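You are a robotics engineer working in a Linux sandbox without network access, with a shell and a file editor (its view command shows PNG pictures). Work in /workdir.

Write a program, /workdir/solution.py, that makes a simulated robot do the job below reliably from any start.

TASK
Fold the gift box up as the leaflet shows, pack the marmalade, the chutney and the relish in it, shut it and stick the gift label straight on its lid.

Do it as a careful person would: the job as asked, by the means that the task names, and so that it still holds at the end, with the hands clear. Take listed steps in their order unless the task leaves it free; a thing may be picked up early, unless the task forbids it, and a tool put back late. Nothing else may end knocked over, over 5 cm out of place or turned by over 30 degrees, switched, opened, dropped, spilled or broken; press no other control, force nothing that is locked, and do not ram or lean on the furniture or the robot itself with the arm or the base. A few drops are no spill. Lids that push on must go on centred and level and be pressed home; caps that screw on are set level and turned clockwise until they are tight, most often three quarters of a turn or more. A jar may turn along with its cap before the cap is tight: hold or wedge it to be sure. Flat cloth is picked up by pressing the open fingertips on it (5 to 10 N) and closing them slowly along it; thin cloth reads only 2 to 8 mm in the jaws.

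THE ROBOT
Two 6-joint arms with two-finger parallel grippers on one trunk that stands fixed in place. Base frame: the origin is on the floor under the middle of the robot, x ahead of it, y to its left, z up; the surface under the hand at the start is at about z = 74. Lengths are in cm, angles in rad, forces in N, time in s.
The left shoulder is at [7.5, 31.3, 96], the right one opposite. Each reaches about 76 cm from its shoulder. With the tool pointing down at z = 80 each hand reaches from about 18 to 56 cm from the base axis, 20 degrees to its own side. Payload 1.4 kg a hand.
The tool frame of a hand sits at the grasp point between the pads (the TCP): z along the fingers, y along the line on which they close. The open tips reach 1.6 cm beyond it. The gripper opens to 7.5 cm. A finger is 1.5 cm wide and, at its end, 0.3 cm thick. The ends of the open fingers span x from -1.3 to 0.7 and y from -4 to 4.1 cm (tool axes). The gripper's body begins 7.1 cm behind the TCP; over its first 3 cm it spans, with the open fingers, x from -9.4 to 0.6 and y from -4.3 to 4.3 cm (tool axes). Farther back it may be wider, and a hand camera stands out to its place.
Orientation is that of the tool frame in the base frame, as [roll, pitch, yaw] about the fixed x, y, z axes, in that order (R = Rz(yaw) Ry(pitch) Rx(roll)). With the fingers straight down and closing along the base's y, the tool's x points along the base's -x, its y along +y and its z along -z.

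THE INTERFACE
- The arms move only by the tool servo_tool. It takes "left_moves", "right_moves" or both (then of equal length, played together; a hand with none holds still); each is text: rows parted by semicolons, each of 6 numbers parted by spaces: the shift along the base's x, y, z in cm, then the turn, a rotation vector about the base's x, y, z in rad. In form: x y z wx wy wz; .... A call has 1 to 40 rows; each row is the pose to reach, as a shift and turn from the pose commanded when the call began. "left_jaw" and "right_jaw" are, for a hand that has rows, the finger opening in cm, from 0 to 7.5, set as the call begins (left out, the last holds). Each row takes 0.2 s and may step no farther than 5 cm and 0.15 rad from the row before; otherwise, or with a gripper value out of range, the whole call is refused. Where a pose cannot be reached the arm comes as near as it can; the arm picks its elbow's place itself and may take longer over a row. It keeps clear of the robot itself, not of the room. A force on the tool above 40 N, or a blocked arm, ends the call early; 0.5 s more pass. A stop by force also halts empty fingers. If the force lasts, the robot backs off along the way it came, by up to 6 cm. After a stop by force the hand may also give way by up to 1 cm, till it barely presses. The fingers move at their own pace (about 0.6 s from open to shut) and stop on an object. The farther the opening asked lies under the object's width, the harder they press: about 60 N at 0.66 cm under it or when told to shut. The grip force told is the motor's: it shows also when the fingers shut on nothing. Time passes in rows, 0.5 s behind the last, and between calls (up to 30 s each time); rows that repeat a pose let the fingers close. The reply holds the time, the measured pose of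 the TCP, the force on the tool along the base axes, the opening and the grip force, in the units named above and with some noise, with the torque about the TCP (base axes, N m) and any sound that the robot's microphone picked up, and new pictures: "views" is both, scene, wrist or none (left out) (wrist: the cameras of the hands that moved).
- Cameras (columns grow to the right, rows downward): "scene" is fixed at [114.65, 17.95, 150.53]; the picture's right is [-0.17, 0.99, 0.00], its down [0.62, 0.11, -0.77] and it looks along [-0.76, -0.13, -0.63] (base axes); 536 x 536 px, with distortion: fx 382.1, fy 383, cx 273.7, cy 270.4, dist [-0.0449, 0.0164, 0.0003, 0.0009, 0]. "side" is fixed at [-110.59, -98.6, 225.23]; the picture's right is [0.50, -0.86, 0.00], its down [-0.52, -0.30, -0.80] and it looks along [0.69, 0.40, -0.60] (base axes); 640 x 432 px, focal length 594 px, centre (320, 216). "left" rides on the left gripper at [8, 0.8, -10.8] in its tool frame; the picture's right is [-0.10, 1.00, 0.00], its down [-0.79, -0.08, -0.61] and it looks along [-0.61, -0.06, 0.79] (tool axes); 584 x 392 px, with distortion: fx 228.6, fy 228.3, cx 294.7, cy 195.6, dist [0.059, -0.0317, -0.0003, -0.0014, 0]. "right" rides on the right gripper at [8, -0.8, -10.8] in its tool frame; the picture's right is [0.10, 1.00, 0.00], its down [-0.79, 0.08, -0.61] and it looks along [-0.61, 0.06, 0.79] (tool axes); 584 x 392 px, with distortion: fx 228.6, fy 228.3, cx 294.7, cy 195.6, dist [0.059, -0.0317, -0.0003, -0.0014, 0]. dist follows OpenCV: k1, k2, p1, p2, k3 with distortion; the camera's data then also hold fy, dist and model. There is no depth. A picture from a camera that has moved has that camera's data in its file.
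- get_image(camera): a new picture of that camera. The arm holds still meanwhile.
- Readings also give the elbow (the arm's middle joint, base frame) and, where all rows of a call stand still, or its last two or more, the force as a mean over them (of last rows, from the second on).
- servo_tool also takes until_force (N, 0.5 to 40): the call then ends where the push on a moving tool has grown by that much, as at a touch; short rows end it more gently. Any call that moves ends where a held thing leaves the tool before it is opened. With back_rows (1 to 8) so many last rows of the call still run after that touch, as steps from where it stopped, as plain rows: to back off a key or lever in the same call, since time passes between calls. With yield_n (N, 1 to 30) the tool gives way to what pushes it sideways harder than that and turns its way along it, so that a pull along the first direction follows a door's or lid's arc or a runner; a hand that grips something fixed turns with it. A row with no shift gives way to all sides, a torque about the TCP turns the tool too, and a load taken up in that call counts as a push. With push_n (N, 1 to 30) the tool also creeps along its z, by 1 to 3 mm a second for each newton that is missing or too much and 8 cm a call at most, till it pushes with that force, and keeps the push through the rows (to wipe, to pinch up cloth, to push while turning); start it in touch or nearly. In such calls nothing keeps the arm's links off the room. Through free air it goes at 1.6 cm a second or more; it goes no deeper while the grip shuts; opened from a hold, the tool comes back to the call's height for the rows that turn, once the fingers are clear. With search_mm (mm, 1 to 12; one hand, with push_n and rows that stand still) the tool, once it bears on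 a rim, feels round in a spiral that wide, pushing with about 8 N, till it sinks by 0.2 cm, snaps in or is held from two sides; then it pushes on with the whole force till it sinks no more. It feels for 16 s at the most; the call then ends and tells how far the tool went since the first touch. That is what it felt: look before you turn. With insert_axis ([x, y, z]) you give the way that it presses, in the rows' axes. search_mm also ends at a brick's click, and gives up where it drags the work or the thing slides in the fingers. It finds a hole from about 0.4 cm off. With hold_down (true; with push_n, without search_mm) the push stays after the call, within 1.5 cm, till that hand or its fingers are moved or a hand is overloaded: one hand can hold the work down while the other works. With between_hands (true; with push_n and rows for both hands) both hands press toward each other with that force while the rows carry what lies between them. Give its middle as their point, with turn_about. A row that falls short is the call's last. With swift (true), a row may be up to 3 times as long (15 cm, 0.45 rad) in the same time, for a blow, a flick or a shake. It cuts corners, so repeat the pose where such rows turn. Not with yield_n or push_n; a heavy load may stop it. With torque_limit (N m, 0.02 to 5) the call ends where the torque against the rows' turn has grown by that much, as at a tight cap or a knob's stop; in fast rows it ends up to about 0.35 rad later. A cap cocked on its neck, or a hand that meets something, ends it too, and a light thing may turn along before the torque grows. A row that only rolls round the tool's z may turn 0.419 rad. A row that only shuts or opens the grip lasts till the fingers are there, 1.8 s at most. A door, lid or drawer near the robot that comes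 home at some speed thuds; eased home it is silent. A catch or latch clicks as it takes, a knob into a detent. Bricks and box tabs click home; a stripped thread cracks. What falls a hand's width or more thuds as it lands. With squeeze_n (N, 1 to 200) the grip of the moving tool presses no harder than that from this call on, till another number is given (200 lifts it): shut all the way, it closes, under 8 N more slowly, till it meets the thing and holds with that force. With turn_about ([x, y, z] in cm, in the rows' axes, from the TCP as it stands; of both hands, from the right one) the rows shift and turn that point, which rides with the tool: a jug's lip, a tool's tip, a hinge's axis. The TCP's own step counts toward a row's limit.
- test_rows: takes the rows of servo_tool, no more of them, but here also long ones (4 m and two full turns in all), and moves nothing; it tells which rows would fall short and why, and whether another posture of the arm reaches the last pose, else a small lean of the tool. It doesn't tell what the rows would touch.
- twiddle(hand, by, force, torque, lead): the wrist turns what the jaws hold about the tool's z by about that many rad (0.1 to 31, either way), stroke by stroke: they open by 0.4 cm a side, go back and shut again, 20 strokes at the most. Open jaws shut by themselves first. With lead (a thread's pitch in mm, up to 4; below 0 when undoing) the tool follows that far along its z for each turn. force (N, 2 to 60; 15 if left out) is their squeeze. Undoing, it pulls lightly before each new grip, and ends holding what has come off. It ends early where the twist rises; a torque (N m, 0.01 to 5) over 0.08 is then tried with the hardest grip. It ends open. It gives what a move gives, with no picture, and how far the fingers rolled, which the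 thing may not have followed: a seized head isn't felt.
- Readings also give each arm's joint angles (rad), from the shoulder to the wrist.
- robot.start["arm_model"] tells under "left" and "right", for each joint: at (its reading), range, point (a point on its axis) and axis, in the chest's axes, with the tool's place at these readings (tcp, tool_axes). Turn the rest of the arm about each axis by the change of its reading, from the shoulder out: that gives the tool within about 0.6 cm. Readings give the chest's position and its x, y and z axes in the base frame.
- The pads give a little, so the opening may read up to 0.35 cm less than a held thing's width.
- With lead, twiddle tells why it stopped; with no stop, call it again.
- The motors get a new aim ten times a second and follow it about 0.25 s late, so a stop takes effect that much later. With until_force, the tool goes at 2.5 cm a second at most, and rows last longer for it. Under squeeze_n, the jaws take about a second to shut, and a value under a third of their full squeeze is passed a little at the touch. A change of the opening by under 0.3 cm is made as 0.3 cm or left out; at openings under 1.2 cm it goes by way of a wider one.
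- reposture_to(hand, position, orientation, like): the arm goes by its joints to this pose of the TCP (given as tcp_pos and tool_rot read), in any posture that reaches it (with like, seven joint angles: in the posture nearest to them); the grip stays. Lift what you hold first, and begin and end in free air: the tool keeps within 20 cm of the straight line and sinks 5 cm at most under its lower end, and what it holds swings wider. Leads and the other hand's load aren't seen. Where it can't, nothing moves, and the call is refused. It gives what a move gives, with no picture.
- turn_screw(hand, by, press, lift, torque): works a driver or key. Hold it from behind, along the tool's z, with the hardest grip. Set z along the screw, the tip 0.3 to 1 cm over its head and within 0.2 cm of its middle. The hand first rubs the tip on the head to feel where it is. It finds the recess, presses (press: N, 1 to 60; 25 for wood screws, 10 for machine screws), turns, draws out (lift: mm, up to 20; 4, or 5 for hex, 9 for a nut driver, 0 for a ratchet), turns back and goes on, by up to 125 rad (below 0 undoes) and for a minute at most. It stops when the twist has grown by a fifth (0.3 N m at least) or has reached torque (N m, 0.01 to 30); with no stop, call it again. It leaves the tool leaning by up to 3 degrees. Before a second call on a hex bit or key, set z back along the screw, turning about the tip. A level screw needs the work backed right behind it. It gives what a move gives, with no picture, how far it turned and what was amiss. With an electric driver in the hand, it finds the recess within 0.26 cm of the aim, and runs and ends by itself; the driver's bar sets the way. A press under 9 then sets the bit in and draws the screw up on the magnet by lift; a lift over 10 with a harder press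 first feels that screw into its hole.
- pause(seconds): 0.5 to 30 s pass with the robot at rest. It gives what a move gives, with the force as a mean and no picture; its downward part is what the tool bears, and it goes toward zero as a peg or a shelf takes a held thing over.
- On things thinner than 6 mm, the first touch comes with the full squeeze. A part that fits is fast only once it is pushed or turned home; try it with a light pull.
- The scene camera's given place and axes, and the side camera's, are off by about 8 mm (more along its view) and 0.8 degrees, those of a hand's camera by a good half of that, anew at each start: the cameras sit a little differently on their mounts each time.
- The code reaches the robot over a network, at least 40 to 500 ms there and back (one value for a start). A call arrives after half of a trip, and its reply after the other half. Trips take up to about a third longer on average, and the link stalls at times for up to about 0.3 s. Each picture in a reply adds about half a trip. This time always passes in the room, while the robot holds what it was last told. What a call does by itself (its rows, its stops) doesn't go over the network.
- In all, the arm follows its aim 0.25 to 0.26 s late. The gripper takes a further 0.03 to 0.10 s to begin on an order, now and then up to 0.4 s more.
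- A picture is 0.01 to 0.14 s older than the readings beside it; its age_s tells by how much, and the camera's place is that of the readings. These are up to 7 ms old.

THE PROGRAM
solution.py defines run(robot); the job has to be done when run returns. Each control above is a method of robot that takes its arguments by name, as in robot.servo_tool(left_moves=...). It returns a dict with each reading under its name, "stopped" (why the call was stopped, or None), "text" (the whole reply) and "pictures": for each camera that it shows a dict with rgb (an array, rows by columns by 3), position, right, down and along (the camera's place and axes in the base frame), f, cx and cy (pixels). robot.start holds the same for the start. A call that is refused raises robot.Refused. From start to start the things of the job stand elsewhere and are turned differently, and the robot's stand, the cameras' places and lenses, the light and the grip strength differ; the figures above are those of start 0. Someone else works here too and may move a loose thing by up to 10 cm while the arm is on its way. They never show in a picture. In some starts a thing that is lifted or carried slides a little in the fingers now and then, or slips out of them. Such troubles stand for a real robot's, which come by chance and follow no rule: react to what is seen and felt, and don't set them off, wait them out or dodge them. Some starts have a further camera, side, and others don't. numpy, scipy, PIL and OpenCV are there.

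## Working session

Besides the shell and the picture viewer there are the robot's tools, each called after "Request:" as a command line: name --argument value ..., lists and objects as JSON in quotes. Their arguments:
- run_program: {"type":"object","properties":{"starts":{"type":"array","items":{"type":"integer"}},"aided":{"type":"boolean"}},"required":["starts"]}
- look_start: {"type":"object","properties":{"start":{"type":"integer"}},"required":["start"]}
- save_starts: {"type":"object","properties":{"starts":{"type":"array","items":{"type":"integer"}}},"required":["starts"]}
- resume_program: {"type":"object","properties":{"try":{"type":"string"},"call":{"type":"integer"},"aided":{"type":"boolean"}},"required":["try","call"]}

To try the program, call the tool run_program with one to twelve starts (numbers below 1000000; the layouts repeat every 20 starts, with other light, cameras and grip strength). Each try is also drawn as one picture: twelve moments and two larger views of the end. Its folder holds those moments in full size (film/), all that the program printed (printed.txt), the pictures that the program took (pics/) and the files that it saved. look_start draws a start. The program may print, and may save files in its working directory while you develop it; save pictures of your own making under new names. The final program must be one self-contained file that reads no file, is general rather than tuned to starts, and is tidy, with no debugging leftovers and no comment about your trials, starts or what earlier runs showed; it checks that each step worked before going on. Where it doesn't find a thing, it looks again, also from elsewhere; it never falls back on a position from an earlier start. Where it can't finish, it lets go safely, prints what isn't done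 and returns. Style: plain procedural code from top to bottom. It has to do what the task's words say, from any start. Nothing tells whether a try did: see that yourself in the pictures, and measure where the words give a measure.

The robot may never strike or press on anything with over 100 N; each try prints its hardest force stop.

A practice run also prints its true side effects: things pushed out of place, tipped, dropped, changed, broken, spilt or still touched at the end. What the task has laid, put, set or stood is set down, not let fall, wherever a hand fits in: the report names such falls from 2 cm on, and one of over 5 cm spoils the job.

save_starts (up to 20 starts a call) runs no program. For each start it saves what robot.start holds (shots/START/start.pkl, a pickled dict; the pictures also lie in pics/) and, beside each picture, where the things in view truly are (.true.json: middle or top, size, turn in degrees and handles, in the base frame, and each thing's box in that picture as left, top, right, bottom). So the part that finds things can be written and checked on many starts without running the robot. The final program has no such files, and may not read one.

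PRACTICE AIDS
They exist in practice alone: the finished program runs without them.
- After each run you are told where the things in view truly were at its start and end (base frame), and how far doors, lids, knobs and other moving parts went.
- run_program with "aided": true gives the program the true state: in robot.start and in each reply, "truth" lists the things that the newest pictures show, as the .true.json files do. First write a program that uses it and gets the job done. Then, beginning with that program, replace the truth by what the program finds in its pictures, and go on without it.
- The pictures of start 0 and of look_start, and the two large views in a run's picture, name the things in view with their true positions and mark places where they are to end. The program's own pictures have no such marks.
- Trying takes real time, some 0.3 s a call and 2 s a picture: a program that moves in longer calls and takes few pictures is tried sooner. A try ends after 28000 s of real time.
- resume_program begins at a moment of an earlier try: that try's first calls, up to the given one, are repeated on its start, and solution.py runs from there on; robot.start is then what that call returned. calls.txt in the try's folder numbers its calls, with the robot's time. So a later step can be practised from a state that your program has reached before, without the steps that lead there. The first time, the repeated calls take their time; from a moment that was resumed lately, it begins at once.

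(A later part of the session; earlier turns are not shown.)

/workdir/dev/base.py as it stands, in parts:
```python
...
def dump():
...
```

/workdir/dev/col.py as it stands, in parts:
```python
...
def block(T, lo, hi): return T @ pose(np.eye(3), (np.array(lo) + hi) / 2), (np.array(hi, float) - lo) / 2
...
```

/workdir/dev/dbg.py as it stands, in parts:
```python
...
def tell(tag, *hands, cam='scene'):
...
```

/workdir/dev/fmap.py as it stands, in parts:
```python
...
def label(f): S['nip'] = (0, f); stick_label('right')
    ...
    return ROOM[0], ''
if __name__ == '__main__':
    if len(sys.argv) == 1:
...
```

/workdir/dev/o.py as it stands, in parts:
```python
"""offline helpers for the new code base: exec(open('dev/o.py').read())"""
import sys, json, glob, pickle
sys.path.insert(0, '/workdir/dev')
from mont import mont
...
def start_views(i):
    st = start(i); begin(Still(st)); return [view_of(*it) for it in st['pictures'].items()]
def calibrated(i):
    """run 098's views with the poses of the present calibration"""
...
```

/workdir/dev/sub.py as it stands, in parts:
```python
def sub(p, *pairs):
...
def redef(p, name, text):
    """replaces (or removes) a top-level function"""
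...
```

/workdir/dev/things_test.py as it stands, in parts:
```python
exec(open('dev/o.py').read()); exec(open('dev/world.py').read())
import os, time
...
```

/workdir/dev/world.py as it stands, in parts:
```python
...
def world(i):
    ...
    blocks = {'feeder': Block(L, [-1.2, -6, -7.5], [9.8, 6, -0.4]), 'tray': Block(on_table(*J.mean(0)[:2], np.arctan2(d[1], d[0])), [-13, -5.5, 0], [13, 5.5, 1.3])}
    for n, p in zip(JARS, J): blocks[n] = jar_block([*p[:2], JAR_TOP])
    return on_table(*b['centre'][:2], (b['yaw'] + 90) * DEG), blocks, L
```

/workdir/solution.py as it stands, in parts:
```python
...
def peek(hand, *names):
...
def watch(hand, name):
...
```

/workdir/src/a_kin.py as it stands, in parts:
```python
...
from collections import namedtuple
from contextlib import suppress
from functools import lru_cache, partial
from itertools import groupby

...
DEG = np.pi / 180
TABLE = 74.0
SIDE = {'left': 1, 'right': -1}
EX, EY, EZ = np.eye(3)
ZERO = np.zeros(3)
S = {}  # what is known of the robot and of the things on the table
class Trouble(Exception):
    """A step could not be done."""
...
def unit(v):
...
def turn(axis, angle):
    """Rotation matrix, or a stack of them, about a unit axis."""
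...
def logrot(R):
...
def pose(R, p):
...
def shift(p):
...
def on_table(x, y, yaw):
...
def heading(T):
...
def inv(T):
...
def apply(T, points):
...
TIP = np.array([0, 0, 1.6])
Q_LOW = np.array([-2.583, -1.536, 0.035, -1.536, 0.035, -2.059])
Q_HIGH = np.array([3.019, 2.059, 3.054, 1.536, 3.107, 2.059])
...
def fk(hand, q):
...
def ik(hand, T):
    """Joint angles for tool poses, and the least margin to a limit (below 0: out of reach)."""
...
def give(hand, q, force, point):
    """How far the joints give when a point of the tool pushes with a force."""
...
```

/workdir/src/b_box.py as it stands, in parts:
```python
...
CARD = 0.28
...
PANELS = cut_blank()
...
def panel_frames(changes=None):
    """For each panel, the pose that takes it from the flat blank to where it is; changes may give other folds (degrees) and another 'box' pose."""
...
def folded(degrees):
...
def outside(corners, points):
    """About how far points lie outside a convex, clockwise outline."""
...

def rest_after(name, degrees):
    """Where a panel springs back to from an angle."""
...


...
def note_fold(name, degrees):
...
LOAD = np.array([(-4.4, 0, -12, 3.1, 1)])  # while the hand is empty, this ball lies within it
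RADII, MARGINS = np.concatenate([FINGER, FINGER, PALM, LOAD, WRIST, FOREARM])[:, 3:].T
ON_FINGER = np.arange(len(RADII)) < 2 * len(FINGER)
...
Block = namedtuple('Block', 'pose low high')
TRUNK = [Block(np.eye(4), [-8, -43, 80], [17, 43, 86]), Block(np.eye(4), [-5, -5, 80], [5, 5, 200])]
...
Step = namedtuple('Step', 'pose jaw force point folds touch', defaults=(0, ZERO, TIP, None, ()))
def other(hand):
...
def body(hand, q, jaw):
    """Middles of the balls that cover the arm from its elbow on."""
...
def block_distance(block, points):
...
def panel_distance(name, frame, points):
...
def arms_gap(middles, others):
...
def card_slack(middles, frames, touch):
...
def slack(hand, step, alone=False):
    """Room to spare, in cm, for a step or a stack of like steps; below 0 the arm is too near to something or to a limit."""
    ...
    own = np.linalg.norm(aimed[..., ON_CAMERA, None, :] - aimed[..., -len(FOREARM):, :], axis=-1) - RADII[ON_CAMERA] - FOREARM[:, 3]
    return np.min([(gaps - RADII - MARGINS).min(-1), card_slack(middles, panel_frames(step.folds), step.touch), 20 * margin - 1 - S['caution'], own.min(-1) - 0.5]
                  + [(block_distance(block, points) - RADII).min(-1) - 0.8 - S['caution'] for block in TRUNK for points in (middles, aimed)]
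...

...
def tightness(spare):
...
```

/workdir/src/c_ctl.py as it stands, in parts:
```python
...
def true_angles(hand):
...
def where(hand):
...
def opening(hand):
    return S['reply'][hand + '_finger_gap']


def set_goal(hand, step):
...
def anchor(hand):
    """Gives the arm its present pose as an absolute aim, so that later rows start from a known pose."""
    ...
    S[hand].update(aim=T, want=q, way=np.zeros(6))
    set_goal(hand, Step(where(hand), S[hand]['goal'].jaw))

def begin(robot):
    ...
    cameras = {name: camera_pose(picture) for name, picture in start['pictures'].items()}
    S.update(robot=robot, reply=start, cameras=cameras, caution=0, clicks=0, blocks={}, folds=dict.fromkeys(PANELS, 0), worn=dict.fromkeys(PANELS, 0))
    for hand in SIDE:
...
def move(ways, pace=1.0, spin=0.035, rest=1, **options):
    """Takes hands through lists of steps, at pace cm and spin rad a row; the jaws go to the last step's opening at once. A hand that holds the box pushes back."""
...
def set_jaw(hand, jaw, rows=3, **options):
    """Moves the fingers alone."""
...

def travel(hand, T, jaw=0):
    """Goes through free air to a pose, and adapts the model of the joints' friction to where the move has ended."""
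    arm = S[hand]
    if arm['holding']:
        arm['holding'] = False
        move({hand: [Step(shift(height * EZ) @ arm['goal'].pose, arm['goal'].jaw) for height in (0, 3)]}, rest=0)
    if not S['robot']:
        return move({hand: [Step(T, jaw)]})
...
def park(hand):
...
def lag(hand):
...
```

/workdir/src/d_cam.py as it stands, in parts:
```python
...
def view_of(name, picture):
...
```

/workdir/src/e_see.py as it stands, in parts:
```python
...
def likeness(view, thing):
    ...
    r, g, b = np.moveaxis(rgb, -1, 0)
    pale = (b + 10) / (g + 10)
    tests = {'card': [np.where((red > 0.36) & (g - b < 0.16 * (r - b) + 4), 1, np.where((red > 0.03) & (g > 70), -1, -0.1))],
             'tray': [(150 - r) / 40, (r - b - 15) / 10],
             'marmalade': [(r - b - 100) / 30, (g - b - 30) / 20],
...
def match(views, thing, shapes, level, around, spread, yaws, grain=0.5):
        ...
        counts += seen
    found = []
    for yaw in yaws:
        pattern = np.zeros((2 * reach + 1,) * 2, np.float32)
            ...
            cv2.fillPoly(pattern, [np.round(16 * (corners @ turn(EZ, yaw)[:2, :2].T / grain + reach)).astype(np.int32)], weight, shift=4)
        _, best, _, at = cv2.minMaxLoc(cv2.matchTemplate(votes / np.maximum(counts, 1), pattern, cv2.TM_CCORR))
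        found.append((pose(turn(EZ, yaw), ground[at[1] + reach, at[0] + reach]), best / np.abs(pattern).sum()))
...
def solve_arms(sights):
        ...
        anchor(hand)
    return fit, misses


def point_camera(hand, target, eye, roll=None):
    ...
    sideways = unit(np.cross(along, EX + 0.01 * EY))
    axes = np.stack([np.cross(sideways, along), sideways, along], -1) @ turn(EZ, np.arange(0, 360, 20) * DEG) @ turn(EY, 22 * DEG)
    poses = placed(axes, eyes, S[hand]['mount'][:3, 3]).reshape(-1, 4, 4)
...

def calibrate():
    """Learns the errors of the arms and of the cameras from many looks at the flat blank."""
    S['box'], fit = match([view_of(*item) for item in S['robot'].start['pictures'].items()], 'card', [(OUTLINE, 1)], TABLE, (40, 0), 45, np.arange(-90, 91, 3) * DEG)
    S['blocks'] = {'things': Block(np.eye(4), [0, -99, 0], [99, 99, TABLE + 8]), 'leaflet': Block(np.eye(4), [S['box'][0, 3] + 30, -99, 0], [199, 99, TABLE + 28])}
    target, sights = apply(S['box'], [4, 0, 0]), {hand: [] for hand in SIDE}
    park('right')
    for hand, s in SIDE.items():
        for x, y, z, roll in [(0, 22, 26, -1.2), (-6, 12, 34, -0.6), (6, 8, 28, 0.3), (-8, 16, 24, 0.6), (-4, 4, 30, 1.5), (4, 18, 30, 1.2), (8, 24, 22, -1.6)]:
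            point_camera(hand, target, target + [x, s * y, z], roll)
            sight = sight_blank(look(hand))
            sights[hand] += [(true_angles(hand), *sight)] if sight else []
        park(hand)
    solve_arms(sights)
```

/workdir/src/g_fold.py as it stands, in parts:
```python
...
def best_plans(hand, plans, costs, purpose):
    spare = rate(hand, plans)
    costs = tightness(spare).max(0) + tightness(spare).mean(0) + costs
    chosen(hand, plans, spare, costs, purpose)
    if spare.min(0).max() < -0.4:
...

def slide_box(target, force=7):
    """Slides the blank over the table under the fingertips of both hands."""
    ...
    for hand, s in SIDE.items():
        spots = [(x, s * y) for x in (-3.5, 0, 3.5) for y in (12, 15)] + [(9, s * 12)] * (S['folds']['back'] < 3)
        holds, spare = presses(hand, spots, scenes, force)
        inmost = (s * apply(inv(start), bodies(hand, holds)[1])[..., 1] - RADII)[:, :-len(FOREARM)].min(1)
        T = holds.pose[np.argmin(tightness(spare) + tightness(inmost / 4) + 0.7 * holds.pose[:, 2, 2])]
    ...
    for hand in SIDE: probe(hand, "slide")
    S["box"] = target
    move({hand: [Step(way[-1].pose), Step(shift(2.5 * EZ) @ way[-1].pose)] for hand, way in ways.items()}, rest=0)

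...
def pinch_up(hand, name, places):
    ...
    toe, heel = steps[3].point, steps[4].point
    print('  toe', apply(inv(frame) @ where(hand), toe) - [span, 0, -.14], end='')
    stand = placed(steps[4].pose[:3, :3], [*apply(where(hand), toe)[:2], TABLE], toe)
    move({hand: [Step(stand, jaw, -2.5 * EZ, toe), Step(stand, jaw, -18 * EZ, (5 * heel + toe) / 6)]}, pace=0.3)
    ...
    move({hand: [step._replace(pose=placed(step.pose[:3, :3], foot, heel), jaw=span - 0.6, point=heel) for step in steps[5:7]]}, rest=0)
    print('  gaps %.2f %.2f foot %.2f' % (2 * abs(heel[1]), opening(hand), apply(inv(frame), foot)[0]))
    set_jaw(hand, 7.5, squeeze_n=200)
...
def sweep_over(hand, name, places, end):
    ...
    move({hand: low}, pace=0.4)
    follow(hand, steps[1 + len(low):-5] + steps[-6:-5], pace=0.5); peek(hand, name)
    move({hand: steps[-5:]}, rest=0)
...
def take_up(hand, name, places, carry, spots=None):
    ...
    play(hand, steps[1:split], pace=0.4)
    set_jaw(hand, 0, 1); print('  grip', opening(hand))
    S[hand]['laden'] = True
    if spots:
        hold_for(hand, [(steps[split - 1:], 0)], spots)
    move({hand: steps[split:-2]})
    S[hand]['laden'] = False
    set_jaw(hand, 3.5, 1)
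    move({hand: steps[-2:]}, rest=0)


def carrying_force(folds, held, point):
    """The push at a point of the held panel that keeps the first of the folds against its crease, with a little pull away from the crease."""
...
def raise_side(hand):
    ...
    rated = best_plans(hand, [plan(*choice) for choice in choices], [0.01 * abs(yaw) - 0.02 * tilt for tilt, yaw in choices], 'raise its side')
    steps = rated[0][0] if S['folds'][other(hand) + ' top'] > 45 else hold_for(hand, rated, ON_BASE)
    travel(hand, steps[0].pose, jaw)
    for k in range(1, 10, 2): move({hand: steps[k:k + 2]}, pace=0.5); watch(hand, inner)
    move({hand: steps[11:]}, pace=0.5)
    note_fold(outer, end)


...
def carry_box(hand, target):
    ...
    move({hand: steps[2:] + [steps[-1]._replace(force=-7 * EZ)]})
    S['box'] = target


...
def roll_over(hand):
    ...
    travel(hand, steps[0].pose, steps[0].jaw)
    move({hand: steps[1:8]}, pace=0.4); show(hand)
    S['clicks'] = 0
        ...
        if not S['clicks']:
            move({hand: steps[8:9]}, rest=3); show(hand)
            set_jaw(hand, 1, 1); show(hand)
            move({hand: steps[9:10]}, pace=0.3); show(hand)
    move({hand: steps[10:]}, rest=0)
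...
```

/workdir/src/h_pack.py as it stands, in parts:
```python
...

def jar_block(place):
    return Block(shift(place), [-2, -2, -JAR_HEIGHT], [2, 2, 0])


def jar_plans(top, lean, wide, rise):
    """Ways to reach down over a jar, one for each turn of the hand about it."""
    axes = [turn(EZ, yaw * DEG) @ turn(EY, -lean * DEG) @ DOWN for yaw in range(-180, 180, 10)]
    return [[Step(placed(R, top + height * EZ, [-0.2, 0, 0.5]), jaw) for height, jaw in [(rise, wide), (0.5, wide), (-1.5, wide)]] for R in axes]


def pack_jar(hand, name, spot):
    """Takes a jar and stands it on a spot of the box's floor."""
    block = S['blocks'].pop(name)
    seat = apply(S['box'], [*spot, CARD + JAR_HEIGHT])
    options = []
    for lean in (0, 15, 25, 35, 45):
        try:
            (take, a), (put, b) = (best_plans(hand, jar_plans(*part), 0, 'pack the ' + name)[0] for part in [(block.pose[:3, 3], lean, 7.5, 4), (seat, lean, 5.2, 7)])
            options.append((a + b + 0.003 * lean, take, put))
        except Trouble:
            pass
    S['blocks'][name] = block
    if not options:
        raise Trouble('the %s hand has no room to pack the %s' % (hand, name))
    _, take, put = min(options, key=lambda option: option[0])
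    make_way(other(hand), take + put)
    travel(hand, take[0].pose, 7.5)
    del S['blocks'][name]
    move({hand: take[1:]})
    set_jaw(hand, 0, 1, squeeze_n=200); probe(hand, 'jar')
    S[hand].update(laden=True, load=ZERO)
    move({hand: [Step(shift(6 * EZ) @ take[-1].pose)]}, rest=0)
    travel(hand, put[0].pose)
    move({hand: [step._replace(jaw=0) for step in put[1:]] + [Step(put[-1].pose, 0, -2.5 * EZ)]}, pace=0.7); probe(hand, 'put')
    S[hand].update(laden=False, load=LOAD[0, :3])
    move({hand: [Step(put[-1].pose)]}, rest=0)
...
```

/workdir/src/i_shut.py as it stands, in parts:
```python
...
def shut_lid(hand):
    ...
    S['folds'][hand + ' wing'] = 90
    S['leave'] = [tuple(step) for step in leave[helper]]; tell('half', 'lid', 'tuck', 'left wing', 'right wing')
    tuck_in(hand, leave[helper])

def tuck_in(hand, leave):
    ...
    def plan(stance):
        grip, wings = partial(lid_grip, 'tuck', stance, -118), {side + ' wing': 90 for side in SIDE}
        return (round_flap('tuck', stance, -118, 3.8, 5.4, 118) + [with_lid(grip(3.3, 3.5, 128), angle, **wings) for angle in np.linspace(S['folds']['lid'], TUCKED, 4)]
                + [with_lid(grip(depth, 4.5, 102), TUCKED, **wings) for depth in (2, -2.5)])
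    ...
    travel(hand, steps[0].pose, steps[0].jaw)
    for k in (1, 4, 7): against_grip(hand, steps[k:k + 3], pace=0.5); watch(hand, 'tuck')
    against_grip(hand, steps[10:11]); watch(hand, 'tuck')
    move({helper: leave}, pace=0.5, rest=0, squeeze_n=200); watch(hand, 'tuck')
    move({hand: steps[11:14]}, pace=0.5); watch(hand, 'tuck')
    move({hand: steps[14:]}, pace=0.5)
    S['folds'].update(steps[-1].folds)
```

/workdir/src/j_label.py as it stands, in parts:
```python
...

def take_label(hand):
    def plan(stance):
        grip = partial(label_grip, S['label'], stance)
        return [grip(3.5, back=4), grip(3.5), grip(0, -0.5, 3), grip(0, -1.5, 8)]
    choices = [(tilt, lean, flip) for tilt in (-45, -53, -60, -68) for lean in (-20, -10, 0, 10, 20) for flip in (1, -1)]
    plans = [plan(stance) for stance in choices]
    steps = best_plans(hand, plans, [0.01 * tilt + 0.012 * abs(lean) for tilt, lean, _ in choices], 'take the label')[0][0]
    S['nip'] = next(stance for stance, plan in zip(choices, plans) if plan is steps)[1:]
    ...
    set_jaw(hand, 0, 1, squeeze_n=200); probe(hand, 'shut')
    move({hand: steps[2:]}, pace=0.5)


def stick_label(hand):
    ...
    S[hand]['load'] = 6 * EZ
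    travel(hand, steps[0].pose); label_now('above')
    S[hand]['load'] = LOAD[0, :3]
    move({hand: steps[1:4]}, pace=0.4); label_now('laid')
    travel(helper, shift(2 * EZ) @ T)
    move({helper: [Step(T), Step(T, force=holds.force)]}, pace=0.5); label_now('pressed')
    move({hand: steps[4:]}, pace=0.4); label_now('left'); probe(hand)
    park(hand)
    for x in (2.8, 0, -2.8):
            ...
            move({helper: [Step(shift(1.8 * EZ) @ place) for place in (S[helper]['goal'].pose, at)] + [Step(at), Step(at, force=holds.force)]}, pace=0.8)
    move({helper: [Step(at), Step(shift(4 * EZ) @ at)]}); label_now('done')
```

```bash
cd /workdir && python3 - <<'E'
exec(open('dev/sub.py').read())
sub('src/a_kin.py', "from contextlib import suppress\n", "from contextlib import suppress\nfrom copy import deepcopy\n")
sub('src/b_box.py',
 "    return np.min([(gaps - RADII - MARGINS).min(-1), card_slack(",
 "    borne = 1 - outside(S['table'], step.pose[..., :3, 3]) + 999 * (np.asarray(step.force)[..., 2] > -5)\n    return np.min([(gaps - RADII - MARGINS).min(-1), borne, card_slack(",
 "def rest_after(name, degrees):", '''def roll(side):
    """How far a side's inner wall is turned against its outer wall."""
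    return S['folds'][side + ' top'] + S['folds'][side + ' inner']


def locked(side):
    return roll(side) > 165 and S['folds'][side + ' outer'] > 80


def rest_after(name, degrees):''')
sub('src/c_ctl.py',
 "    return S['reply'][hand + '_finger_gap']\n", '''    return S['reply'][hand + '_finger_gap'] if S['robot'] else S[hand]['goal'].jaw


def check(condition, complaint):
    """In a rehearsal, all goes as planned."""
    if S['robot'] and not condition:
        raise Trouble(complaint)
''',
 "caution=0, clicks=0, blocks={},", "caution=0, clicks=0, retry=0, tries={}, blocks={}, table=rectangle(0, 99, 99),",
 '''    if arm['holding']:
        arm['holding'] = False
        move({hand: [Step(shift(height * EZ) @ arm['goal'].pose, arm['goal'].jaw) for height in (0, 3)]}, rest=0)
    if not S['robot']:''', '''    let_go(hand)
    if not S['robot']:''',
 "def travel(hand, T, jaw=0):", '''def let_go(hand):
    """Takes a hand off the card that it presses or grips."""
    arm, goal = S[hand], S[hand]['goal']
    arm['holding'] = False
    if (goal.touch or np.any(goal.force)) and not arm['laden']:
        jaw = max(goal.jaw, 3.5 * bool(goal.touch))
        if jaw > goal.jaw or np.any(goal.force):
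            move({hand: [Step(goal.pose, jaw)]}, rest=0, squeeze_n=200)
        ends = np.array([shift(4.5 * unit(up * EZ - goal.pose[:3, 2])) @ goal.pose for up in (0, 0.5, 3)])
        room = slack(hand, Step(np.r_[ends, [goal.pose]], jaw))
        if room[-1] < 0.2:
            move({hand: [Step(ends[np.argmax(np.minimum(room[:-1], 0.2))], jaw)]}, rest=0)
        set_goal(hand, Step(*arm['goal'][:2]))


def travel(hand, T, jaw=0):''',
 "    set_goal(hand, Step(where(hand), S[hand]['goal'].jaw))", "    set_goal(hand, S[hand]['goal']._replace(pose=where(hand), force=ZERO))")
p='src/e_see.py'
sub(p, "    pale = (b + 10) / (g + 10)\n", "    pale = (b + 10) / (g + 10)\n    pale += 0.68 - np.median(np.r_[pale[(red > 0.03) & (red < 0.15) & (g > 130)], 0.68])\n",
 "        _, best, _, at = cv2.minMaxLoc(cv2.matchTemplate(votes / np.maximum(counts, 1), pattern, cv2.TM_CCORR))", "        _, best, _, at = cv2.minMaxLoc(cv2.matchTemplate(votes, pattern, cv2.TM_CCORR))",
 "    found = []\n", "    found, votes = [], cv2.GaussianBlur(votes / np.maximum(counts, 1), (0, 0), 0.12 / grain)\n",
 "turn(EY, 22 * DEG)", "turn(EY, 18 * DEG)", "    return fit, misses\n", "")
redef(p, 'calibrate', '''
def calibrate():
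    """Learns the errors of the arms and of the cameras from many looks at the flat blank, and gives those looks."""
    S['box'], fit = match([view_of(*item) for item in S['robot'].start['pictures'].items()], 'card', [(OUTLINE, 1)], TABLE, (40, 0), 45, np.arange(-90, 91, 3) * DEG)
    S['blocks'] = {'things': Block(np.eye(4), [0, -99, 0], [99, 99, TABLE + 8]), 'leaflet': Block(np.eye(4), [S['box'][0, 3] + 30, -99, 0], [199, 99, TABLE + 28])}
    target, sights, looks = apply(S['box'], [4, 0, 0]), {hand: [] for hand in SIDE}, []
    park('right')
    for hand, s in SIDE.items():
        for x, y, z, roll in [(8, 24, 22, -1.6), (-6, 10, 32, -0.9), (6, 8, 28, 0), (-8, 16, 24, 0.6), (-4, 4, 30, 1.5), (4, 20, 28, 1.3)]:
            point_camera(hand, target, target + [x, s * y, z], roll)
            looks.append((look(hand), true_angles(hand)))
            sight = sight_blank(looks[-1][0])
            sights[hand] += [(true_angles(hand), *sight)] if sight else []
        park(hand)
    solve_arms(sights)
    views = [view._replace(pose=fk(view.name, q + S[view.name]['offset']) @ S[view.name]['mount']) for view, q in looks]
    for name in list(S['cameras']):
        view = look(name)
        sight = sight_blank(view)
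        del S['cameras'][name]
        if sight:
            S['cameras'][name] = S['box'] @ sight[0]
            views.append(view._replace(pose=S['cameras'][name]))
    return views
''')
open('src/f_things.py','a').write('''def jar_block(place):
    return Block(shift(place), [-2, -2, -JAR_HEIGHT], [2, 2, 0])


def packed(name):
    return outside(PANELS['base'].corners, apply(inv(S['box']), S['blocks'][name].pose[:3, 3])) < -1


def note_label(label):
    S['blocks']['feeder'] = Block(label, [-1.2, -6, -7.5], [9.8, 6, -0.4])


def find_things(views):
    (leaflet, _), (tray, _), (label, _) = find_leaflet(views), find_tray(views), find_feeder(views)
    S['blocks'] = {'leaflet': Block(leaflet @ pose(turn(EY, 26 * DEG), ZERO), [-0.5, -22, 0], [16, 22, 32]), 'tray': Block(tray, [-13.5, -6, -1], [13.5, 6, 0.5])}
    note_label(label)
    for name in JARS:
        S['blocks'][name] = jar_block(find_jar(views, name, tray[:2, 3], 20)[0][:3, 3])
    feet = [(S['box'], OUTLINE), (leaflet, rectangle(0, 10, 21)), (tray, rectangle(-13, 13, 5.5)), (label, rectangle(-1, 9.5, 5.8))]
    S['table'] = hull(np.concatenate([corners @ T[:2, :2].T + T[:2, 3] for T, corners in feet]))


def survey(hands=tuple(SIDE)):
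    """Looks how the box stands and how far each crease is folded."""
    for hand in hands:
        let_go(hand)
    if not S['robot']:
        return [park(hand) for hand in hands]
    target = apply(S['box'], [2, 0, 2])
    for hand in sorted(hands, key=lambda hand: -where(hand)[2, 3]):
        point_camera(hand, target, target + [-8, 19 * SIDE[hand], 28])
    track([look(name) for name in [*hands, *S['cameras']]])


''')
p='src/g_fold.py'
sub(p, "    costs = tightness(spare).max(0) + tightness(spare).mean(0) + costs\n", "    costs = tightness(spare).max(0) + tightness(spare).mean(0) + costs + 0.1 * S['retry'] * np.random.default_rng(S['retry']).random(len(plans))\n",
 """        spots = [(x, s * y) for x in (-3.5, 0, 3.5) for y in (12, 15)] + [(9, s * 12)] * (S['folds']['back'] < 3)
        holds, spare = presses(hand, spots, scenes, force)
""", """        spots = [(x, s * y) for x in (-3.5, 0, 3.5) for y in ((7, 12, 15) if S['folds'][hand + ' outer'] < 5 else (6.5,))] + [(9, s * 12), (18, s * 12)] * (S['folds']['back'] + S['folds']['lid'] < 6)
        holds, spare = presses(hand, spots, scenes, force, LABEL_SEAT[2] if S['folds']['lid'] > 80 else CARD)
""",
 "            move({hand: steps[8:9]}, rest=3); show(hand)\n            set_jaw(hand, 1, 1); show(hand)\n            move({hand: steps[9:10]}, pace=0.3); show(hand)", "            move({hand: steps[8:9]}, rest=3)\n            set_jaw(hand, 1, 1)\n            move({hand: steps[9:10]}, pace=0.3); show(hand)",
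 "    for k in range(1, 10, 2): move({hand: steps[k:k + 2]}, pace=0.5); watch(hand, inner)\n", "    for k in range(1, 10, 2):\n        move({hand: steps[k:k + 2]}, pace=0.5)\n    show(hand)\n",
 "rated[0][0] if S['folds'][other(hand) + ' top'] > 45 else hold_for(hand, rated, ON_BASE)", "hold_for(hand, rated, ON_BASE)",
 "    move({hand: steps[11:]}, pace=0.5)\n    note_fold(outer, end)", "    move({hand: steps[11:]}, pace=0.5)\n    note_fold(outer, end - 12)",
 "    print('  toe', apply(inv(frame) @ where(hand), toe) - [span, 0, -.14], end='')\n", "    log('toe', apply(inv(frame) @ where(hand), toe) - [span, 0, -.14])\n",
 "    print('  gaps %.2f", "    log('gaps %.2f", "; peek(hand, name)", "; show(hand)",
 "    set_jaw(hand, 0, 1); print('  grip', opening(hand))\n", "    set_jaw(hand, 0, 1); probe(hand, 'grip')\n    S['worn'][name] = 30\n",
 "    move({hand: steps[split:-2]})\n", "    move({hand: steps[split:-2]}); show(hand)\n",
 "    move({hand: steps[-2:]}, rest=0)\n\n\ndef carrying", "    S['folds'].update(carry[-1])\n    move({hand: steps[-2:]}, rest=0)\n\n\ndef carrying",
 '    S["box"] = target\n', "    note_box(target)\n", "    S['box'] = target\n", "    note_box(target)\n",
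 "def slide_box(target, force=7):", '''def note_box(T):
    """The jars in the box go along with it."""
    for name in filter(packed, JARS):
        S['blocks'][name] = jar_block(apply(T @ inv(S['box']), S['blocks'][name].pose[:3, 3]))
    S['box'] = T


def slide_box(target, force=7):''')
open(p,'a').write('''

def raise_back(hand):
    """Takes the lid's flap, and by it swings the lid and the back wall far over."""
    take_up(hand, 'tuck', SIDE[hand] * np.array([0, 3, 5.5]), [dict(back=a, tuck=b) for a, b in [(20, 70), (50, 45), (80, 20), (110, -10), (135, -40), (153, -60), (130, -35), (105, -15), (85, 0)]], ON_FLAP)
    S['folds'].update(back=68, lid=8, tuck=-16)


def close_side(hand):
    """Raises a side and rolls it over the ears, while the other hand keeps the walls upright and the box in its place."""
    holder = other(hand)
    if S['folds'][hand + ' outer'] < 24:
        raise_side(hand)
        survey()
        check(S['folds'][hand + ' outer'] >= 24, 'the side has not risen')
    if locked(holder):
        carry_box(holder, S['box'])
    else:
        hold_walls_up(holder)
    if S['folds']['lid'] > -8:
        start, forth, back = push_plan(hand, 'lid', -50, (21.5, 0), False)
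        travel(hand, start.pose, start.jaw)
        move({hand: forth}, pace=0.6)
        move({hand: back}, spin=0.06, rest=0)
        note_fold('lid', -50)
    survey([hand])
    check(min(S['folds']['front'], S['folds']['back']) > 83, 'the walls are not upright')
    roll_over(hand)


''')
p='src/h_pack.py'
redef(p,'jar_block','')
sub(p, "    block = S['blocks'].pop(name)\n", "    if S['robot']:\n        top = S['blocks'][name].pose[:3, 3]\n        point_camera(hand, top, top + [-2, 0, 22])\n        S['blocks'][name] = jar_block(find_jar([look(hand)], name, top[:2], 12)[0][:3, 3])\n    block = S['blocks'].pop(name)\n",
 "    del S['blocks'][name]\n", "    if S['robot']:\n        seen, fit = find_jar([look(hand)], name, block.pose[:2, 3], 5); log('jar', seen[:2, 3] - block.pose[:2, 3], fit, block.pose[:2, 3] - TRUTH[name]['centre'][:2] if name in TRUTH else '')\n    S['blocks'][name] = block._replace(pose=shift(-99 * EZ) @ block.pose)\n",
 "; probe(hand, 'jar')\n", "; probe(hand, 'jar')\n    check(abs(opening(hand) - 4.2) < 0.4, 'the %s is not in the hand' % name)\n")
p='src/i_shut.py'
sub(p, "    S['leave'] = [tuple(step) for step in leave[helper]]; tell('half', 'lid', 'tuck', 'left wing', 'right wing')\n", "    survey([hand])\n",
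 "    for k in (1, 4, 7): against_grip(hand, steps[k:k + 3], pace=0.5); watch(hand, 'tuck')\n    against_grip(hand, steps[10:11]); watch(hand, 'tuck')\n    move({helper: leave}, pace=0.5, rest=0, squeeze_n=200); watch(hand, 'tuck')\n    move({hand: steps[11:14]}, pace=0.5); watch(hand, 'tuck')\n",
 "    against_grip(hand, steps[1:10], pace=0.5); show(hand)\n    follow(hand, steps[10:11] * 2); show(hand)\n    move({helper: leave}, pace=0.5, rest=0, squeeze_n=200); show(hand)\n    follow(hand, steps[10:14], pace=0.5); show(hand)\n", "grip(3.3, 3.5, 128)", "grip(3.3, 3.3, 128)")
p='src/j_label.py'
sub(p, "S['label'], stance", "S['blocks']['feeder'].pose, stance",
 "def take_label(hand):\n", "def take_label(hand):\n    if S['robot']:\n        label = S['blocks']['feeder'].pose\n        point_camera(hand, label[:3, 3], label[:3, 3] + [-2, 0, 18])\n        note_label(find_label([look(hand)], label)[0])\n\n",
 "    move({hand: steps[2:]}, pace=0.5)\n", "    S[hand]['laden'] = True\n    move({hand: steps[2:]}, pace=0.5)\n",
 "label_now('above')\n", "label_now('above')\n    if S['robot']:\n        point_camera(helper, seat[:3, 3], seat[:3, 3] + [0, 6 * SIDE[helper], 24])\n        S['tag'] = ('hover', where(hand), steps[0].pose, steps[3].pose, seat); look(helper); S['tag'] = None\n",
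 "    move({hand: steps[4:]}, pace=0.4); label_now('left'); probe(hand)\n", "    S[hand]['laden'] = False\n    move({hand: steps[4:]}, pace=0.4)\n", "; label_now('pressed')", "", "; label_now('done')\n", "; label_now('done')\n    S['stuck'] = True\n")
open('src/k_job.py','w').write('''# ---------------------------------------------------------------- finding room for each job

# What a hand does, with which further arguments, and where the box (x, y, degrees) stands well for the left hand to do it.
Job = namedtuple('Job', 'do hand args home')
PLACES = np.mgrid[24:51:2, -24:25:3, -48:49:8].reshape(3, -1).T


def either(do, home, *args):
    return [Job(do, hand, args, home) for hand in SIDE]


def rehearse(caution, *actions):
    """Tells whether there is room for some actions, by going through them in thought."""
    real = dict(S)
    S.update(deepcopy({key: real[key] for key in ('left', 'right', 'folds', 'worn', 'blocks')}), robot=None, caution=caution)
    try:
        for action in actions:
            action()
        return True
    except Trouble as trouble:
        real['why'] = str(trouble)
        return False
    finally:
        S.clear()
        S.update(real)


def box_room(poses):
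    """How far the card is from the things about it, for a stack of poses of the box."""
    rims = [apply(frame, np.c_[corners, 0 * corners[:, 0]]) for name, frame in panel_frames({'box': np.eye(4)}).items() for corners in [edge_samples(PANELS[name].corners, 2.5, 0, 0)[0]]]
    points = apply(poses, np.concatenate(rims))
    return np.min([block_distance(block, points).min(-1) for name, block in [*S['blocks'].items(), (None, TRUNK[0])] if name not in JARS or not packed(name)], 0)


def relocate(hand, target):
    if locked(hand) and S['folds']['lid'] < 20:
        carry_box(hand, target)
    else:
        slide_box(target)


def find_place(jobs):
    """A way to move the box to where one of the jobs can be done."""
    here = np.array([*S['box'][:2, 3], heading(S['box']) / DEG])
    places, least = PLACES, min(1, box_room(S['box'][None])[0] - 0.2)
    for part, room in [(1, 1.5), (0.5, least), (0.25, least), (0.75, least), (0.1, least)]:
        x, y, yaw = (here + part * (places - here)).T
        places = places[box_room(pose(turn(EZ, yaw * DEG), np.c_[x, y, 0 * x + TABLE])) > room]

    def distance(place):
        return np.linalg.norm((places - place) * [1.2, 0.5, 0.25], axis=1)
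    hands = sorted(SIDE, key=locked, reverse=True)[:max(1, sum(map(locked, SIDE)))]
    for caution, count in [(0.8, 20), (0.1, 60)] * bool(len(places)):
        costs = np.array([distance(np.multiply(job.home, [1, SIDE[job.hand], SIDE[job.hand]])) + 0.4 * distance(here) for job in jobs])
        for n in range(count):
            row, column = np.unravel_index(costs.argmin(), costs.shape)
            job, target = jobs[row], on_table(*places[column] * [1, 1, DEG])
            costs[row] += 20 * np.exp(-distance(places[column]) / 2)
            if rehearse(caution, partial(note_box, target), survey, partial(job.do, job.hand, *job.args)):
                for hand in hands:
                    if rehearse(0, partial(relocate, hand, target)):
                        note('move %s c%.1f n%d' % (places[column], caution, n))
                        return partial(relocate, hand, target)
    raise Trouble('there is no room on the table to go on')


def work(jobs):
    """Tries one of the jobs, or else moves the box to where it can be done, and looks at the outcome."""
    job = next((job for job in jobs if rehearse(0, partial(job.do, job.hand, *job.args))), None)
    key = (job.do, job.args) if job else (relocate, jobs[0])
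    S['retry'] = S['tries'][key] = S['tries'].get(key, -1) + 1
    check(S['retry'] < 4, 'a step has failed again and again')
    if job: note('%s %s %s' % (job.do.__name__, job.hand[0], short(job.args[0]) if job.args else ''))
    else: log('no room:', S['why'])
    action = partial(job.do, job.hand, *job.args) if job else find_place(jobs)
    try:
        action()
    except Trouble as trouble:
        note('TROUBLE %s' % trouble)
        for hand in SIDE:
            S[hand].update(laden=False, load=LOAD[0, :3])
    survey()


# ---------------------------------------------------------------- the job

def wall_jobs():
    folds, jobs = S['folds'], []
    if folds['front'] < 9:
        jobs += either(pinch_up, (41, 2, 5), 'front', (-6, -3, 3, 6))
    elif S['most']['front'] < 62:
        jobs += either(sweep_over, (42, 0, -5), 'front', (-6, -3, 3, 6), 148)
    if folds['back'] < 15 and folds['tuck'] < 9:
        jobs += either(pinch_up, (33, 0, 30), 'tuck', (-5.5, -3, 0, 3, 5.5))
    elif folds['back'] < 15:
        jobs += either(raise_back, (33, 0, 30))
    elif S['most']['back'] < 52:
        jobs += [Job(push_over, hand, ('back', 146, (11, 6 * s)), (38, 0, 15)) for hand, s in SIDE.items()]
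    return jobs


def side_jobs():
    sides = [hand for hand in SIDE if not locked(hand)]
    ears = [Job(push_over, hand, (hand + part, 155, (x, 13.3 * SIDE[hand])), (40, 0, 0))
            for hand in sides for part, x in [(' front ear', -8.3), (' back ear', 8.3)] if S['most'][hand + part] < 72]
    return ears or [Job(close_side, hand, (), (42, -8, -3) if len(sides) == 2 else (42, -4, -3)) for hand in sides]


def fold_box():
    while jobs := [Job(pinch_up, hand, (hand + ' inner', (-1, 0, 1)), (34, 0, 0)) for hand in SIDE if roll(hand) < 9 and S['folds']['back'] + S['folds']['front'] < 20]:
        work(jobs)
    while jobs := wall_jobs() or side_jobs():
        work(jobs)


def pack_jars():
    for name, spot in zip(JARS, [(1, -5.1), (-0.4, 0), (1, 5.1)]):
        while not packed(name):
            work(either(pack_jar, (38, 3, 0), name, spot))


def press_lid(hand):
    start, forth, _ = push_plan(hand, 'lid', 91, (21.5, 0), False)
    travel(hand, start.pose, start.jaw)
    move({hand: forth + [forth[-1]._replace(force=-8 * EZ)]}, pace=0.5); show(hand)
    S['folds'].update({'lid': 91, 'tuck': 90})


def shut_box():
    while S['folds']['lid'] < 87:
        work(either(press_lid, (38, 0, 0)) if S['folds']['lid'] + S['folds']['tuck'] > 160 else either(shut_lid, (37, 0, 0)))


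def move_label(hand):
    take_label(hand)
    stick_label(hand)


def label_box():
    while not S.get('stuck'):
        work(either(move_label, (40, 0, -20)))


def main():
    for step in (fold_box, pack_jars, shut_box, label_box):
        step()


''')
sub('src/c_ctl.py', "worn=dict.fromkeys(PANELS, 0))", "worn=dict.fromkeys(PANELS, 0), most=dict.fromkeys(PANELS, 0))")
E
cat > src/z_dbg.py <<'E'
import pickle, os, time
np.set_printoptions(precision=2, suppress=True, linewidth=200)
TRUTH = {}; CALLS = [0]; REAL = {}; OFF = []; NOTES = []
LONG = {'front wall': 'front', 'back wall': 'back', 'tuck flap': 'tuck', 'lid': 'lid'}
for _s in SIDE: LONG.update({_s + ' front ear': _s + ' front ear', _s + ' back ear': _s + ' back ear', _s + ' outer wall': _s + ' outer', _s + ' wall top': _s + ' top', _s + ' inner wall': _s + ' inner', _s + ' lid wing': _s + ' wing'})
def short(n): return n if ' ' not in n else ''.join(w[0] for w in n.split())
def log(*a):
    if S['robot'] and not OFF: print(CALLS[0], *a, file=open('log.txt', 'a'))
    elif S.get('verbose'): print(*a)
def note(t):
    NOTES.append(t); log('##', t)
class Spy:
    def __init__(self, robot): self.r = robot; self.start = robot.start; self.Refused = robot.Refused
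    def __getattr__(self, k):
        def f(**kw):
            t0 = time.time(); r = getattr(self.r, k)(**kw); CALLS[0] += 1; REAL.setdefault(kw.get('camera', k), []).append(time.time() - t0)
            for t in r.get('truth', []) if r.get('pictures') else []: TRUTH[t['name']] = dict(t, call=CALLS[0])
            for l in r['text'].split('\n'):
                if any(w in l for w in ('out of reach', 'sound', 'heard', 'click', 'thud')) and 'can: row 1 (' not in l: log('!!', l[:170])
            if r.get('stopped'): log('!! stopped', r['stopped'][:100])
            return r
        return f
def save_state(name):
    pickle.dump(({k: v for k, v in S.items() if k not in ('robot', 'reply', 'left', 'right', 'blocks', 'tries')}, {h: dict(S[h], goal=tuple(S[h]['goal'])) for h in SIDE}, {k: tuple(b) for k, b in S['blocks'].items()}, CALLS[0]), open(name + '.pkl', 'wb'))
def load_state(robot, path):
    a, arms, blocks, CALLS[0] = pickle.load(open('/workdir/runs/' + path + '.pkl', 'rb'))
    S.update(a, tries={}, robot=None); S['blocks'] = {k: Block(*b) for k, b in blocks.items()}
    for h in SIDE: S[h] = arms[h]; set_goal(h, Step(*arms[h]['goal']))
    if robot: S.update(robot=Spy(robot), reply=robot.start)
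def true_folds(since, T=TRUTH): return {LONG[n[9:]]: t['now'] for n, t in T.items() if 'now' in t and t['call'] > since}
def true_box(T=TRUTH):
    b = T['gift box']; yaw = (b['yaw'] + 90) * DEG
    d = [(np.arctan2(t['axis'][1], t['axis'][0]) - yaw + np.pi / 4) % (np.pi / 2) - np.pi / 4 for n, t in T.items() if 'wall' in n and t['call'] == b['call']]
    return on_table(*b['centre'][:2], yaw + np.mean(d + [0]))
def state_text(box, folds, was_box, was):
    d = inv(was_box) @ box
    return '%.0f %.0f %.0f (%.1f %.1f %.0f) ' % (*box[:2, 3], heading(box) / DEG, *d[:2, 3], heading(d) / DEG) + ' '.join('%s=%.0f(%.0f)' % (short(n), a, was[n]) for n, a in sorted(folds.items()) if abs(a - was[n]) > 2.5)
def track(views):
    got = true_folds(CALLS[0] - len(views)); T = true_box()
    note('  > ' + state_text(T, got, S['box'], S['folds']) + (' tilt %s' % TRUTH['gift box']['tilt'] if TRUTH['gift box']['tilt'] else ''))
    log('unseen', *[short(n) for n in PANELS if n not in got and n != 'base'])
    S['folds'].update(got); note_box(T)
    for n in PANELS: S['most'][n] = max(S['most'][n], S['folds'][n])
    for n in JARS:
        if n in TRUTH: S['blocks'][n] = jar_block([*TRUTH[n]['centre'][:2], TRUTH[n]['foot_top_z'][1]])
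    if len([v for v in views if v.name in SIDE]) == 2: anchor('left'); save_state('c%d' % CALLS[0])
def inbox(p): return apply(inv(S['box']), p)
def descr(step):
    T = inv(S['box']) @ step.pose
    return '(%.1f %.1f %.1f z%+.0f%+.0f%+.0f x%+.0f%+.0f%+.0f)' % (*apply(T, TIP), *T[:3, 2] * 9, *T[:3, 0] * 9)
def say(tag, hand, spare, *steps): log(' ', tag, hand[0], '%.2f' % spare, *[descr(s) for s in steps])
def why(hand, step, alone=True):
    q, m = ik(hand, step.pose); a = body(hand, q, step.jaw); q2 = q + give(hand, q, step.force, step.point); b = body(hand, q2, step.jaw)
    o = {'limit%s' % q.round(1): (20 * (min(m, (q2 - Q_LOW).min(), (Q_HIGH - q2).min()) - .05) - S['caution'], 0), 'arms': (min(arms_gap(a, S[other(hand)]['body'][0]) - 1.5, arms_gap(b, S[other(hand)]['body'][1]) - 2.5), 0)}
    def put(k, g): o[k] = (g.min(), g.argmin())
    put('table', a[:, 2] - TABLE + .6 * ON_FINGER - RADII - MARGINS)
    for k, bl in S['blocks'].items(): put(k, block_distance(bl, a) - RADII - MARGINS - S['caution'])
    for k, f in panel_frames(step.folds).items(): put(k, panel_distance(k, f, a) + 9 * (k in step.touch) * ON_FINGER - RADII - MARGINS)
    put('trunk', np.min([block_distance(bl, p) for bl in TRUNK for p in (a, b)], 0) - RADII - .8 - S['caution'])
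    if alone: del o['arms']
    k = min(o, key=lambda k: o[k][0]); return '%s#%d %.2f' % (k, o[k][1], o[k][0])
def chosen(hand, plans, spares, costs, purpose):
    if not (S['robot'] and not OFF or S.get('verbose')): return
    steps, spare = plans[costs.argmin()], spares[:, costs.argmin()]
    say(purpose, hand, spare.min(), steps[1], steps[len(steps) // 2], steps[-3])
    if spare.min() < -0.4 and S.get('verbose'):
        full = np.array([[slack(hand, s, True) for s in p] for p in plans])
        for k in np.argsort(-full.min(1))[:2]: print('    step', full[k].argmin(), descr(plans[k][full[k].argmin()]), why(hand, plans[k][full[k].argmin()]))
    elif spare.min() < 0.1: log('  tight: step', spare.argmin(), 'of', len(steps), why(hand, steps[spare.argmin()]))
def probe(hand, tag=''):
    if not S['robot']: return
    r = S['reply']; g = S[hand]['goal']
    log('   ', tag, 'at', inbox(apply(where(hand), g.point)), 'lag', S['box'][:3, :3].T @ lag(hand), 'rot', (S['box'][:3, :3].T @ logrot(g.pose[:3, :3] @ where(hand)[:3, :3].T) / DEG).round(0), 'F', (S['box'][:3, :3].T @ r[hand + '_wrist_force']).round(0), 'gap', opening(hand), r[hand + '_finger_force'])
def show(hand):
    if not S['robot']: return
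    probe(hand); S['tag'] = 'show'; look('scene'); S['tag'] = None
    if TRUTH: log('     ', state_text(true_box(), true_folds(CALLS[0] - 1), S['box'], S['folds']), 'tilt', TRUTH['gift box']['tilt'])
def label_now(tag):
    if not S['robot']: return
    S['tag'] = 'show'; look('scene'); S['tag'] = None
    if TRUTH: t = TRUTH['gift label']; log(tag, CALLS[0] - t['call'], apply(inv(true_box()), t['centre']), t['yaw'] - TRUTH['gift box']['yaw'], t['tilt'], t['foot_top_z'])
_look = look
def look(name):
    v = _look(name); enc = lambda a: cv2.imencode('.png', a.astype(np.uint8), [cv2.IMWRITE_PNG_COMPRESSION, 1])[1]
    import sys
    pickle.dump(dict(view=(enc(v.rgb), v.pose, v.lens, v.dist, v.name, enc(v.clear)), call=CALLS[0], tag=S.get('tag') or sys._getframe(1).f_code.co_name, box=S['box'], folds=dict(S['folds']), q={h: true_angles(h) for h in SIDE}, gaps={h: opening(h) for h in SIDE},
                     blocks={k: tuple(b) for k, b in S['blocks'].items()}, note=NOTES[-1:], truth={n: t for n, t in TRUTH.items() if t['call'] == CALLS[0]}), open('views.pkl', 'ab'))
    return v
def wrapped(job):
    t0 = time.time()
    try: job()
    except Trouble as e: print('GAVE UP', e, [n for n in NOTES if n[0] != ' '][-2:])
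    print('real %.0f cpu %.0f jobs %d' % (time.time() - t0, time.process_time(), len([n for n in NOTES if n[0] != ' '])))
    log({k: (len(v), round(sum(v))) for k, v in REAL.items()})
def scratch(robot, job):
    begin(Spy(robot))
    for t in robot.start.get('truth', []): TRUTH[t['name']] = dict(t, call=0)
    wrapped(job)
def resume(robot, job):
    load_state(robot, FROM); wrapped(job)
E
: > dev/h.py
cat > dev/f1.py <<'E'
def job():
    find_things(calibrate()); log('box', state_text(S['box'], {}, true_box(), {}) if TRUTH else '')
    main()
E
./mk dev/f1.py
cat > dev/dry.py <<'E'
# kinematic dry run of the whole job on layouts
import sys; sys.path.insert(0, '/workdir')
exec(open('dev/o.py').read()); exec(open('dev/world.py').read())
import time
def setup(i):
    vs = start_views(i); B, blocks, L = world(i); S['box'] = B
    find_things([v._replace(pose=B @ g[0]) for v in vs for g in [sight_blank(v)] if g]); S['robot'] = None; S.pop('stuck', 0); NOTES.clear(); survey()
_w = s.work
def w(jobs):
    _w(jobs)
    for n in PANELS: S['most'][n] = max(S['most'][n], S['folds'][n])
    if not any(map(locked, SIDE)):
        for n, a in (('front', 63), ('back', 52)):
            if S['folds'][n] > a: S['folds'][n] = (S['folds'][n] + a) / 2
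    if len(NOTES) > 45: raise Trouble('loop')
s.work = w
if __name__ == '__main__':
  for i in map(int, sys.argv[1:]):
    setup(i); t = time.time(); e = 'OK'
    try: main()
    except Trouble as x: e = 'FAIL %s / %s' % (x, S['why']); save_state('runs/dry%d' % i)
    print(i, e, '%.0fs' % (time.time() - t), ';'.join(' '.join(n.split())[4:].replace('c0.8 ', '') if n[:4] == 'move' else n if n[0] == 'T' else n.split()[0][:7].replace('pinch_u', 'p').replace('push_ov', 'e').replace('pack_ja', 'j') + '.' + n.split()[1] for n in NOTES), flush=True)
E
export OMP_NUM_THREADS=1; (timeout 500 python3 dev/dry.py 9 0 1 2>&1 | tail -8) & (timeout 500 python3 dev/dry.py 15 2 12 2>&1 | tail -8); wait
```

```text
9 FAIL there is no room on the table to go on / the left hand has no room to hold the walls up 35s p.l;p.r;p.l;sweep_o.l; [32 -3 24] n1;p.l;raise_b.l;e.l;e.r;e.r; [38 0 16] n0;e.l
0 OK 30s p.l;p.r; [32 -9 24] n0;p.l;sweep_o.r;p.l;raise_b.l;e.l;e.r;e.r; [40 -3 8] n0;e.l;close_s.l;close_s.r;j.l;j.l;j.l; [34 0 0] n4;shut_li.l;press_l.l;_label r
1 OK 27s p.r; [ 34 -12 -16] n2;p.l;p.r;sweep_o.l;p.r;raise_b.r;e.l;e.l;e.r;e.r; [ 42 -18 -16] n6;close_s.l;close_s.r; [38 3 0] n1;j.l;j.l;j.l; [34 0 0] n2;shut_li.l;press_l.l;_label r
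15 OK 37s p.r; [ 30 -15 -16] n0;p.l;p.r;raise_b.r; [36 -3 8] n0;p.l;sweep_o.r;e.l;e.l;e.r;e.r; [ 36 -15 0] c0.1 n50;close_s.l;close_s.r;j.l;j.l; [36 -9 -8] c0.1 n4;j.l; [34 0 0] n2;shut_li.l;press_l.l; [38 -3 24] n0;_label r
2 OK 43s p.r; [ 28 -21 -32] n7;p.l;p.r;sweep_o.l;p.r;raise_b.r;e.l;e.l;e.r; [ 40 -3 -16] n0;e.r; [ 36 -24 -16] c0.1 n36;close_s.l; [42 0 0] n0;close_s.r;j.l;j.l;j.l; [32 -6 0] c0.1 n24;shut_li.l;press_l.l; [40 0 24] n0;_label r
12 OK 35s p.l; [32 -3 -8] n0;p.r;p.r;raise_b.r; [ 36 -9 -16] n7;p.l;sweep_o.l;e.l;e.l;e.r; [36 0 8] n2;e.r; [42 6 0] n0;close_s.r; [42 -3 0] n0;close_s.l;j.l;j.l;j.l; [34 0 0] c0.1 n4;shut_li.l;press_l.l; [40 0 16] n1;_label r
```

```bash
cd /workdir; export OMP_NUM_THREADS=1; (timeout 550 python3 dev/dry.py 3 4 5 6 7 8 10 2>&1 > /tmp/d1) & (timeout 550 python3 dev/dry.py 11 13 14 16 17 18 19 2>&1 > /tmp/d2); wait; cat /tmp/d1 /tmp/d2 | python3 -c "
import sys,re
for l in sys.stdin:
    print(l.split('s p')[0].split('s  [')[0].replace('there is no room on the table to go on','')[:70], l.count('['), re.findall(r'\[[^\]]*\] c0.1 n\d+;[^;]*', l), l.strip()[-25:] if 'FAIL' in l else '')"
```

```text
3 OK 34 6 [] 
4 OK 26 6 [] 
5 OK 35 4 ['[34 -6 -8] c0.1 n12;shut_li.l'] 
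6 OK 37 5 ['[38 0 0] c0.1 n0;shut_li.l'] 
7 OK 26 4 [] 
8 OK 31 4 ['[38 0 0] c0.1 n0;shut_li.l'] 
10 OK 26 3 ['[38 0 0] c0.1 n0;shut_li.l'] 
11 OK 36 6 ['[46 0 -8] c0.1 n11;close_s.r'] 
13 OK 28 4 ['[38 3 0] c0.1 n1;j.l', '[38 0 0] c0.1 n0;shut_li.l'] 
14 OK 33 7 [] 
16 OK 33 5 ['[ 42 -18 0] c0.1 n33;close_s.l'] 
17 OK 28 5 [] 
18 FAIL  / the left hand has no room to hold the walls up 26 1 [] raise_b.r;e.l;e.l;e.r;e.r
19 OK 33 5 ['[38 0 0] c0.1 n0;shut_li.l'] 
```

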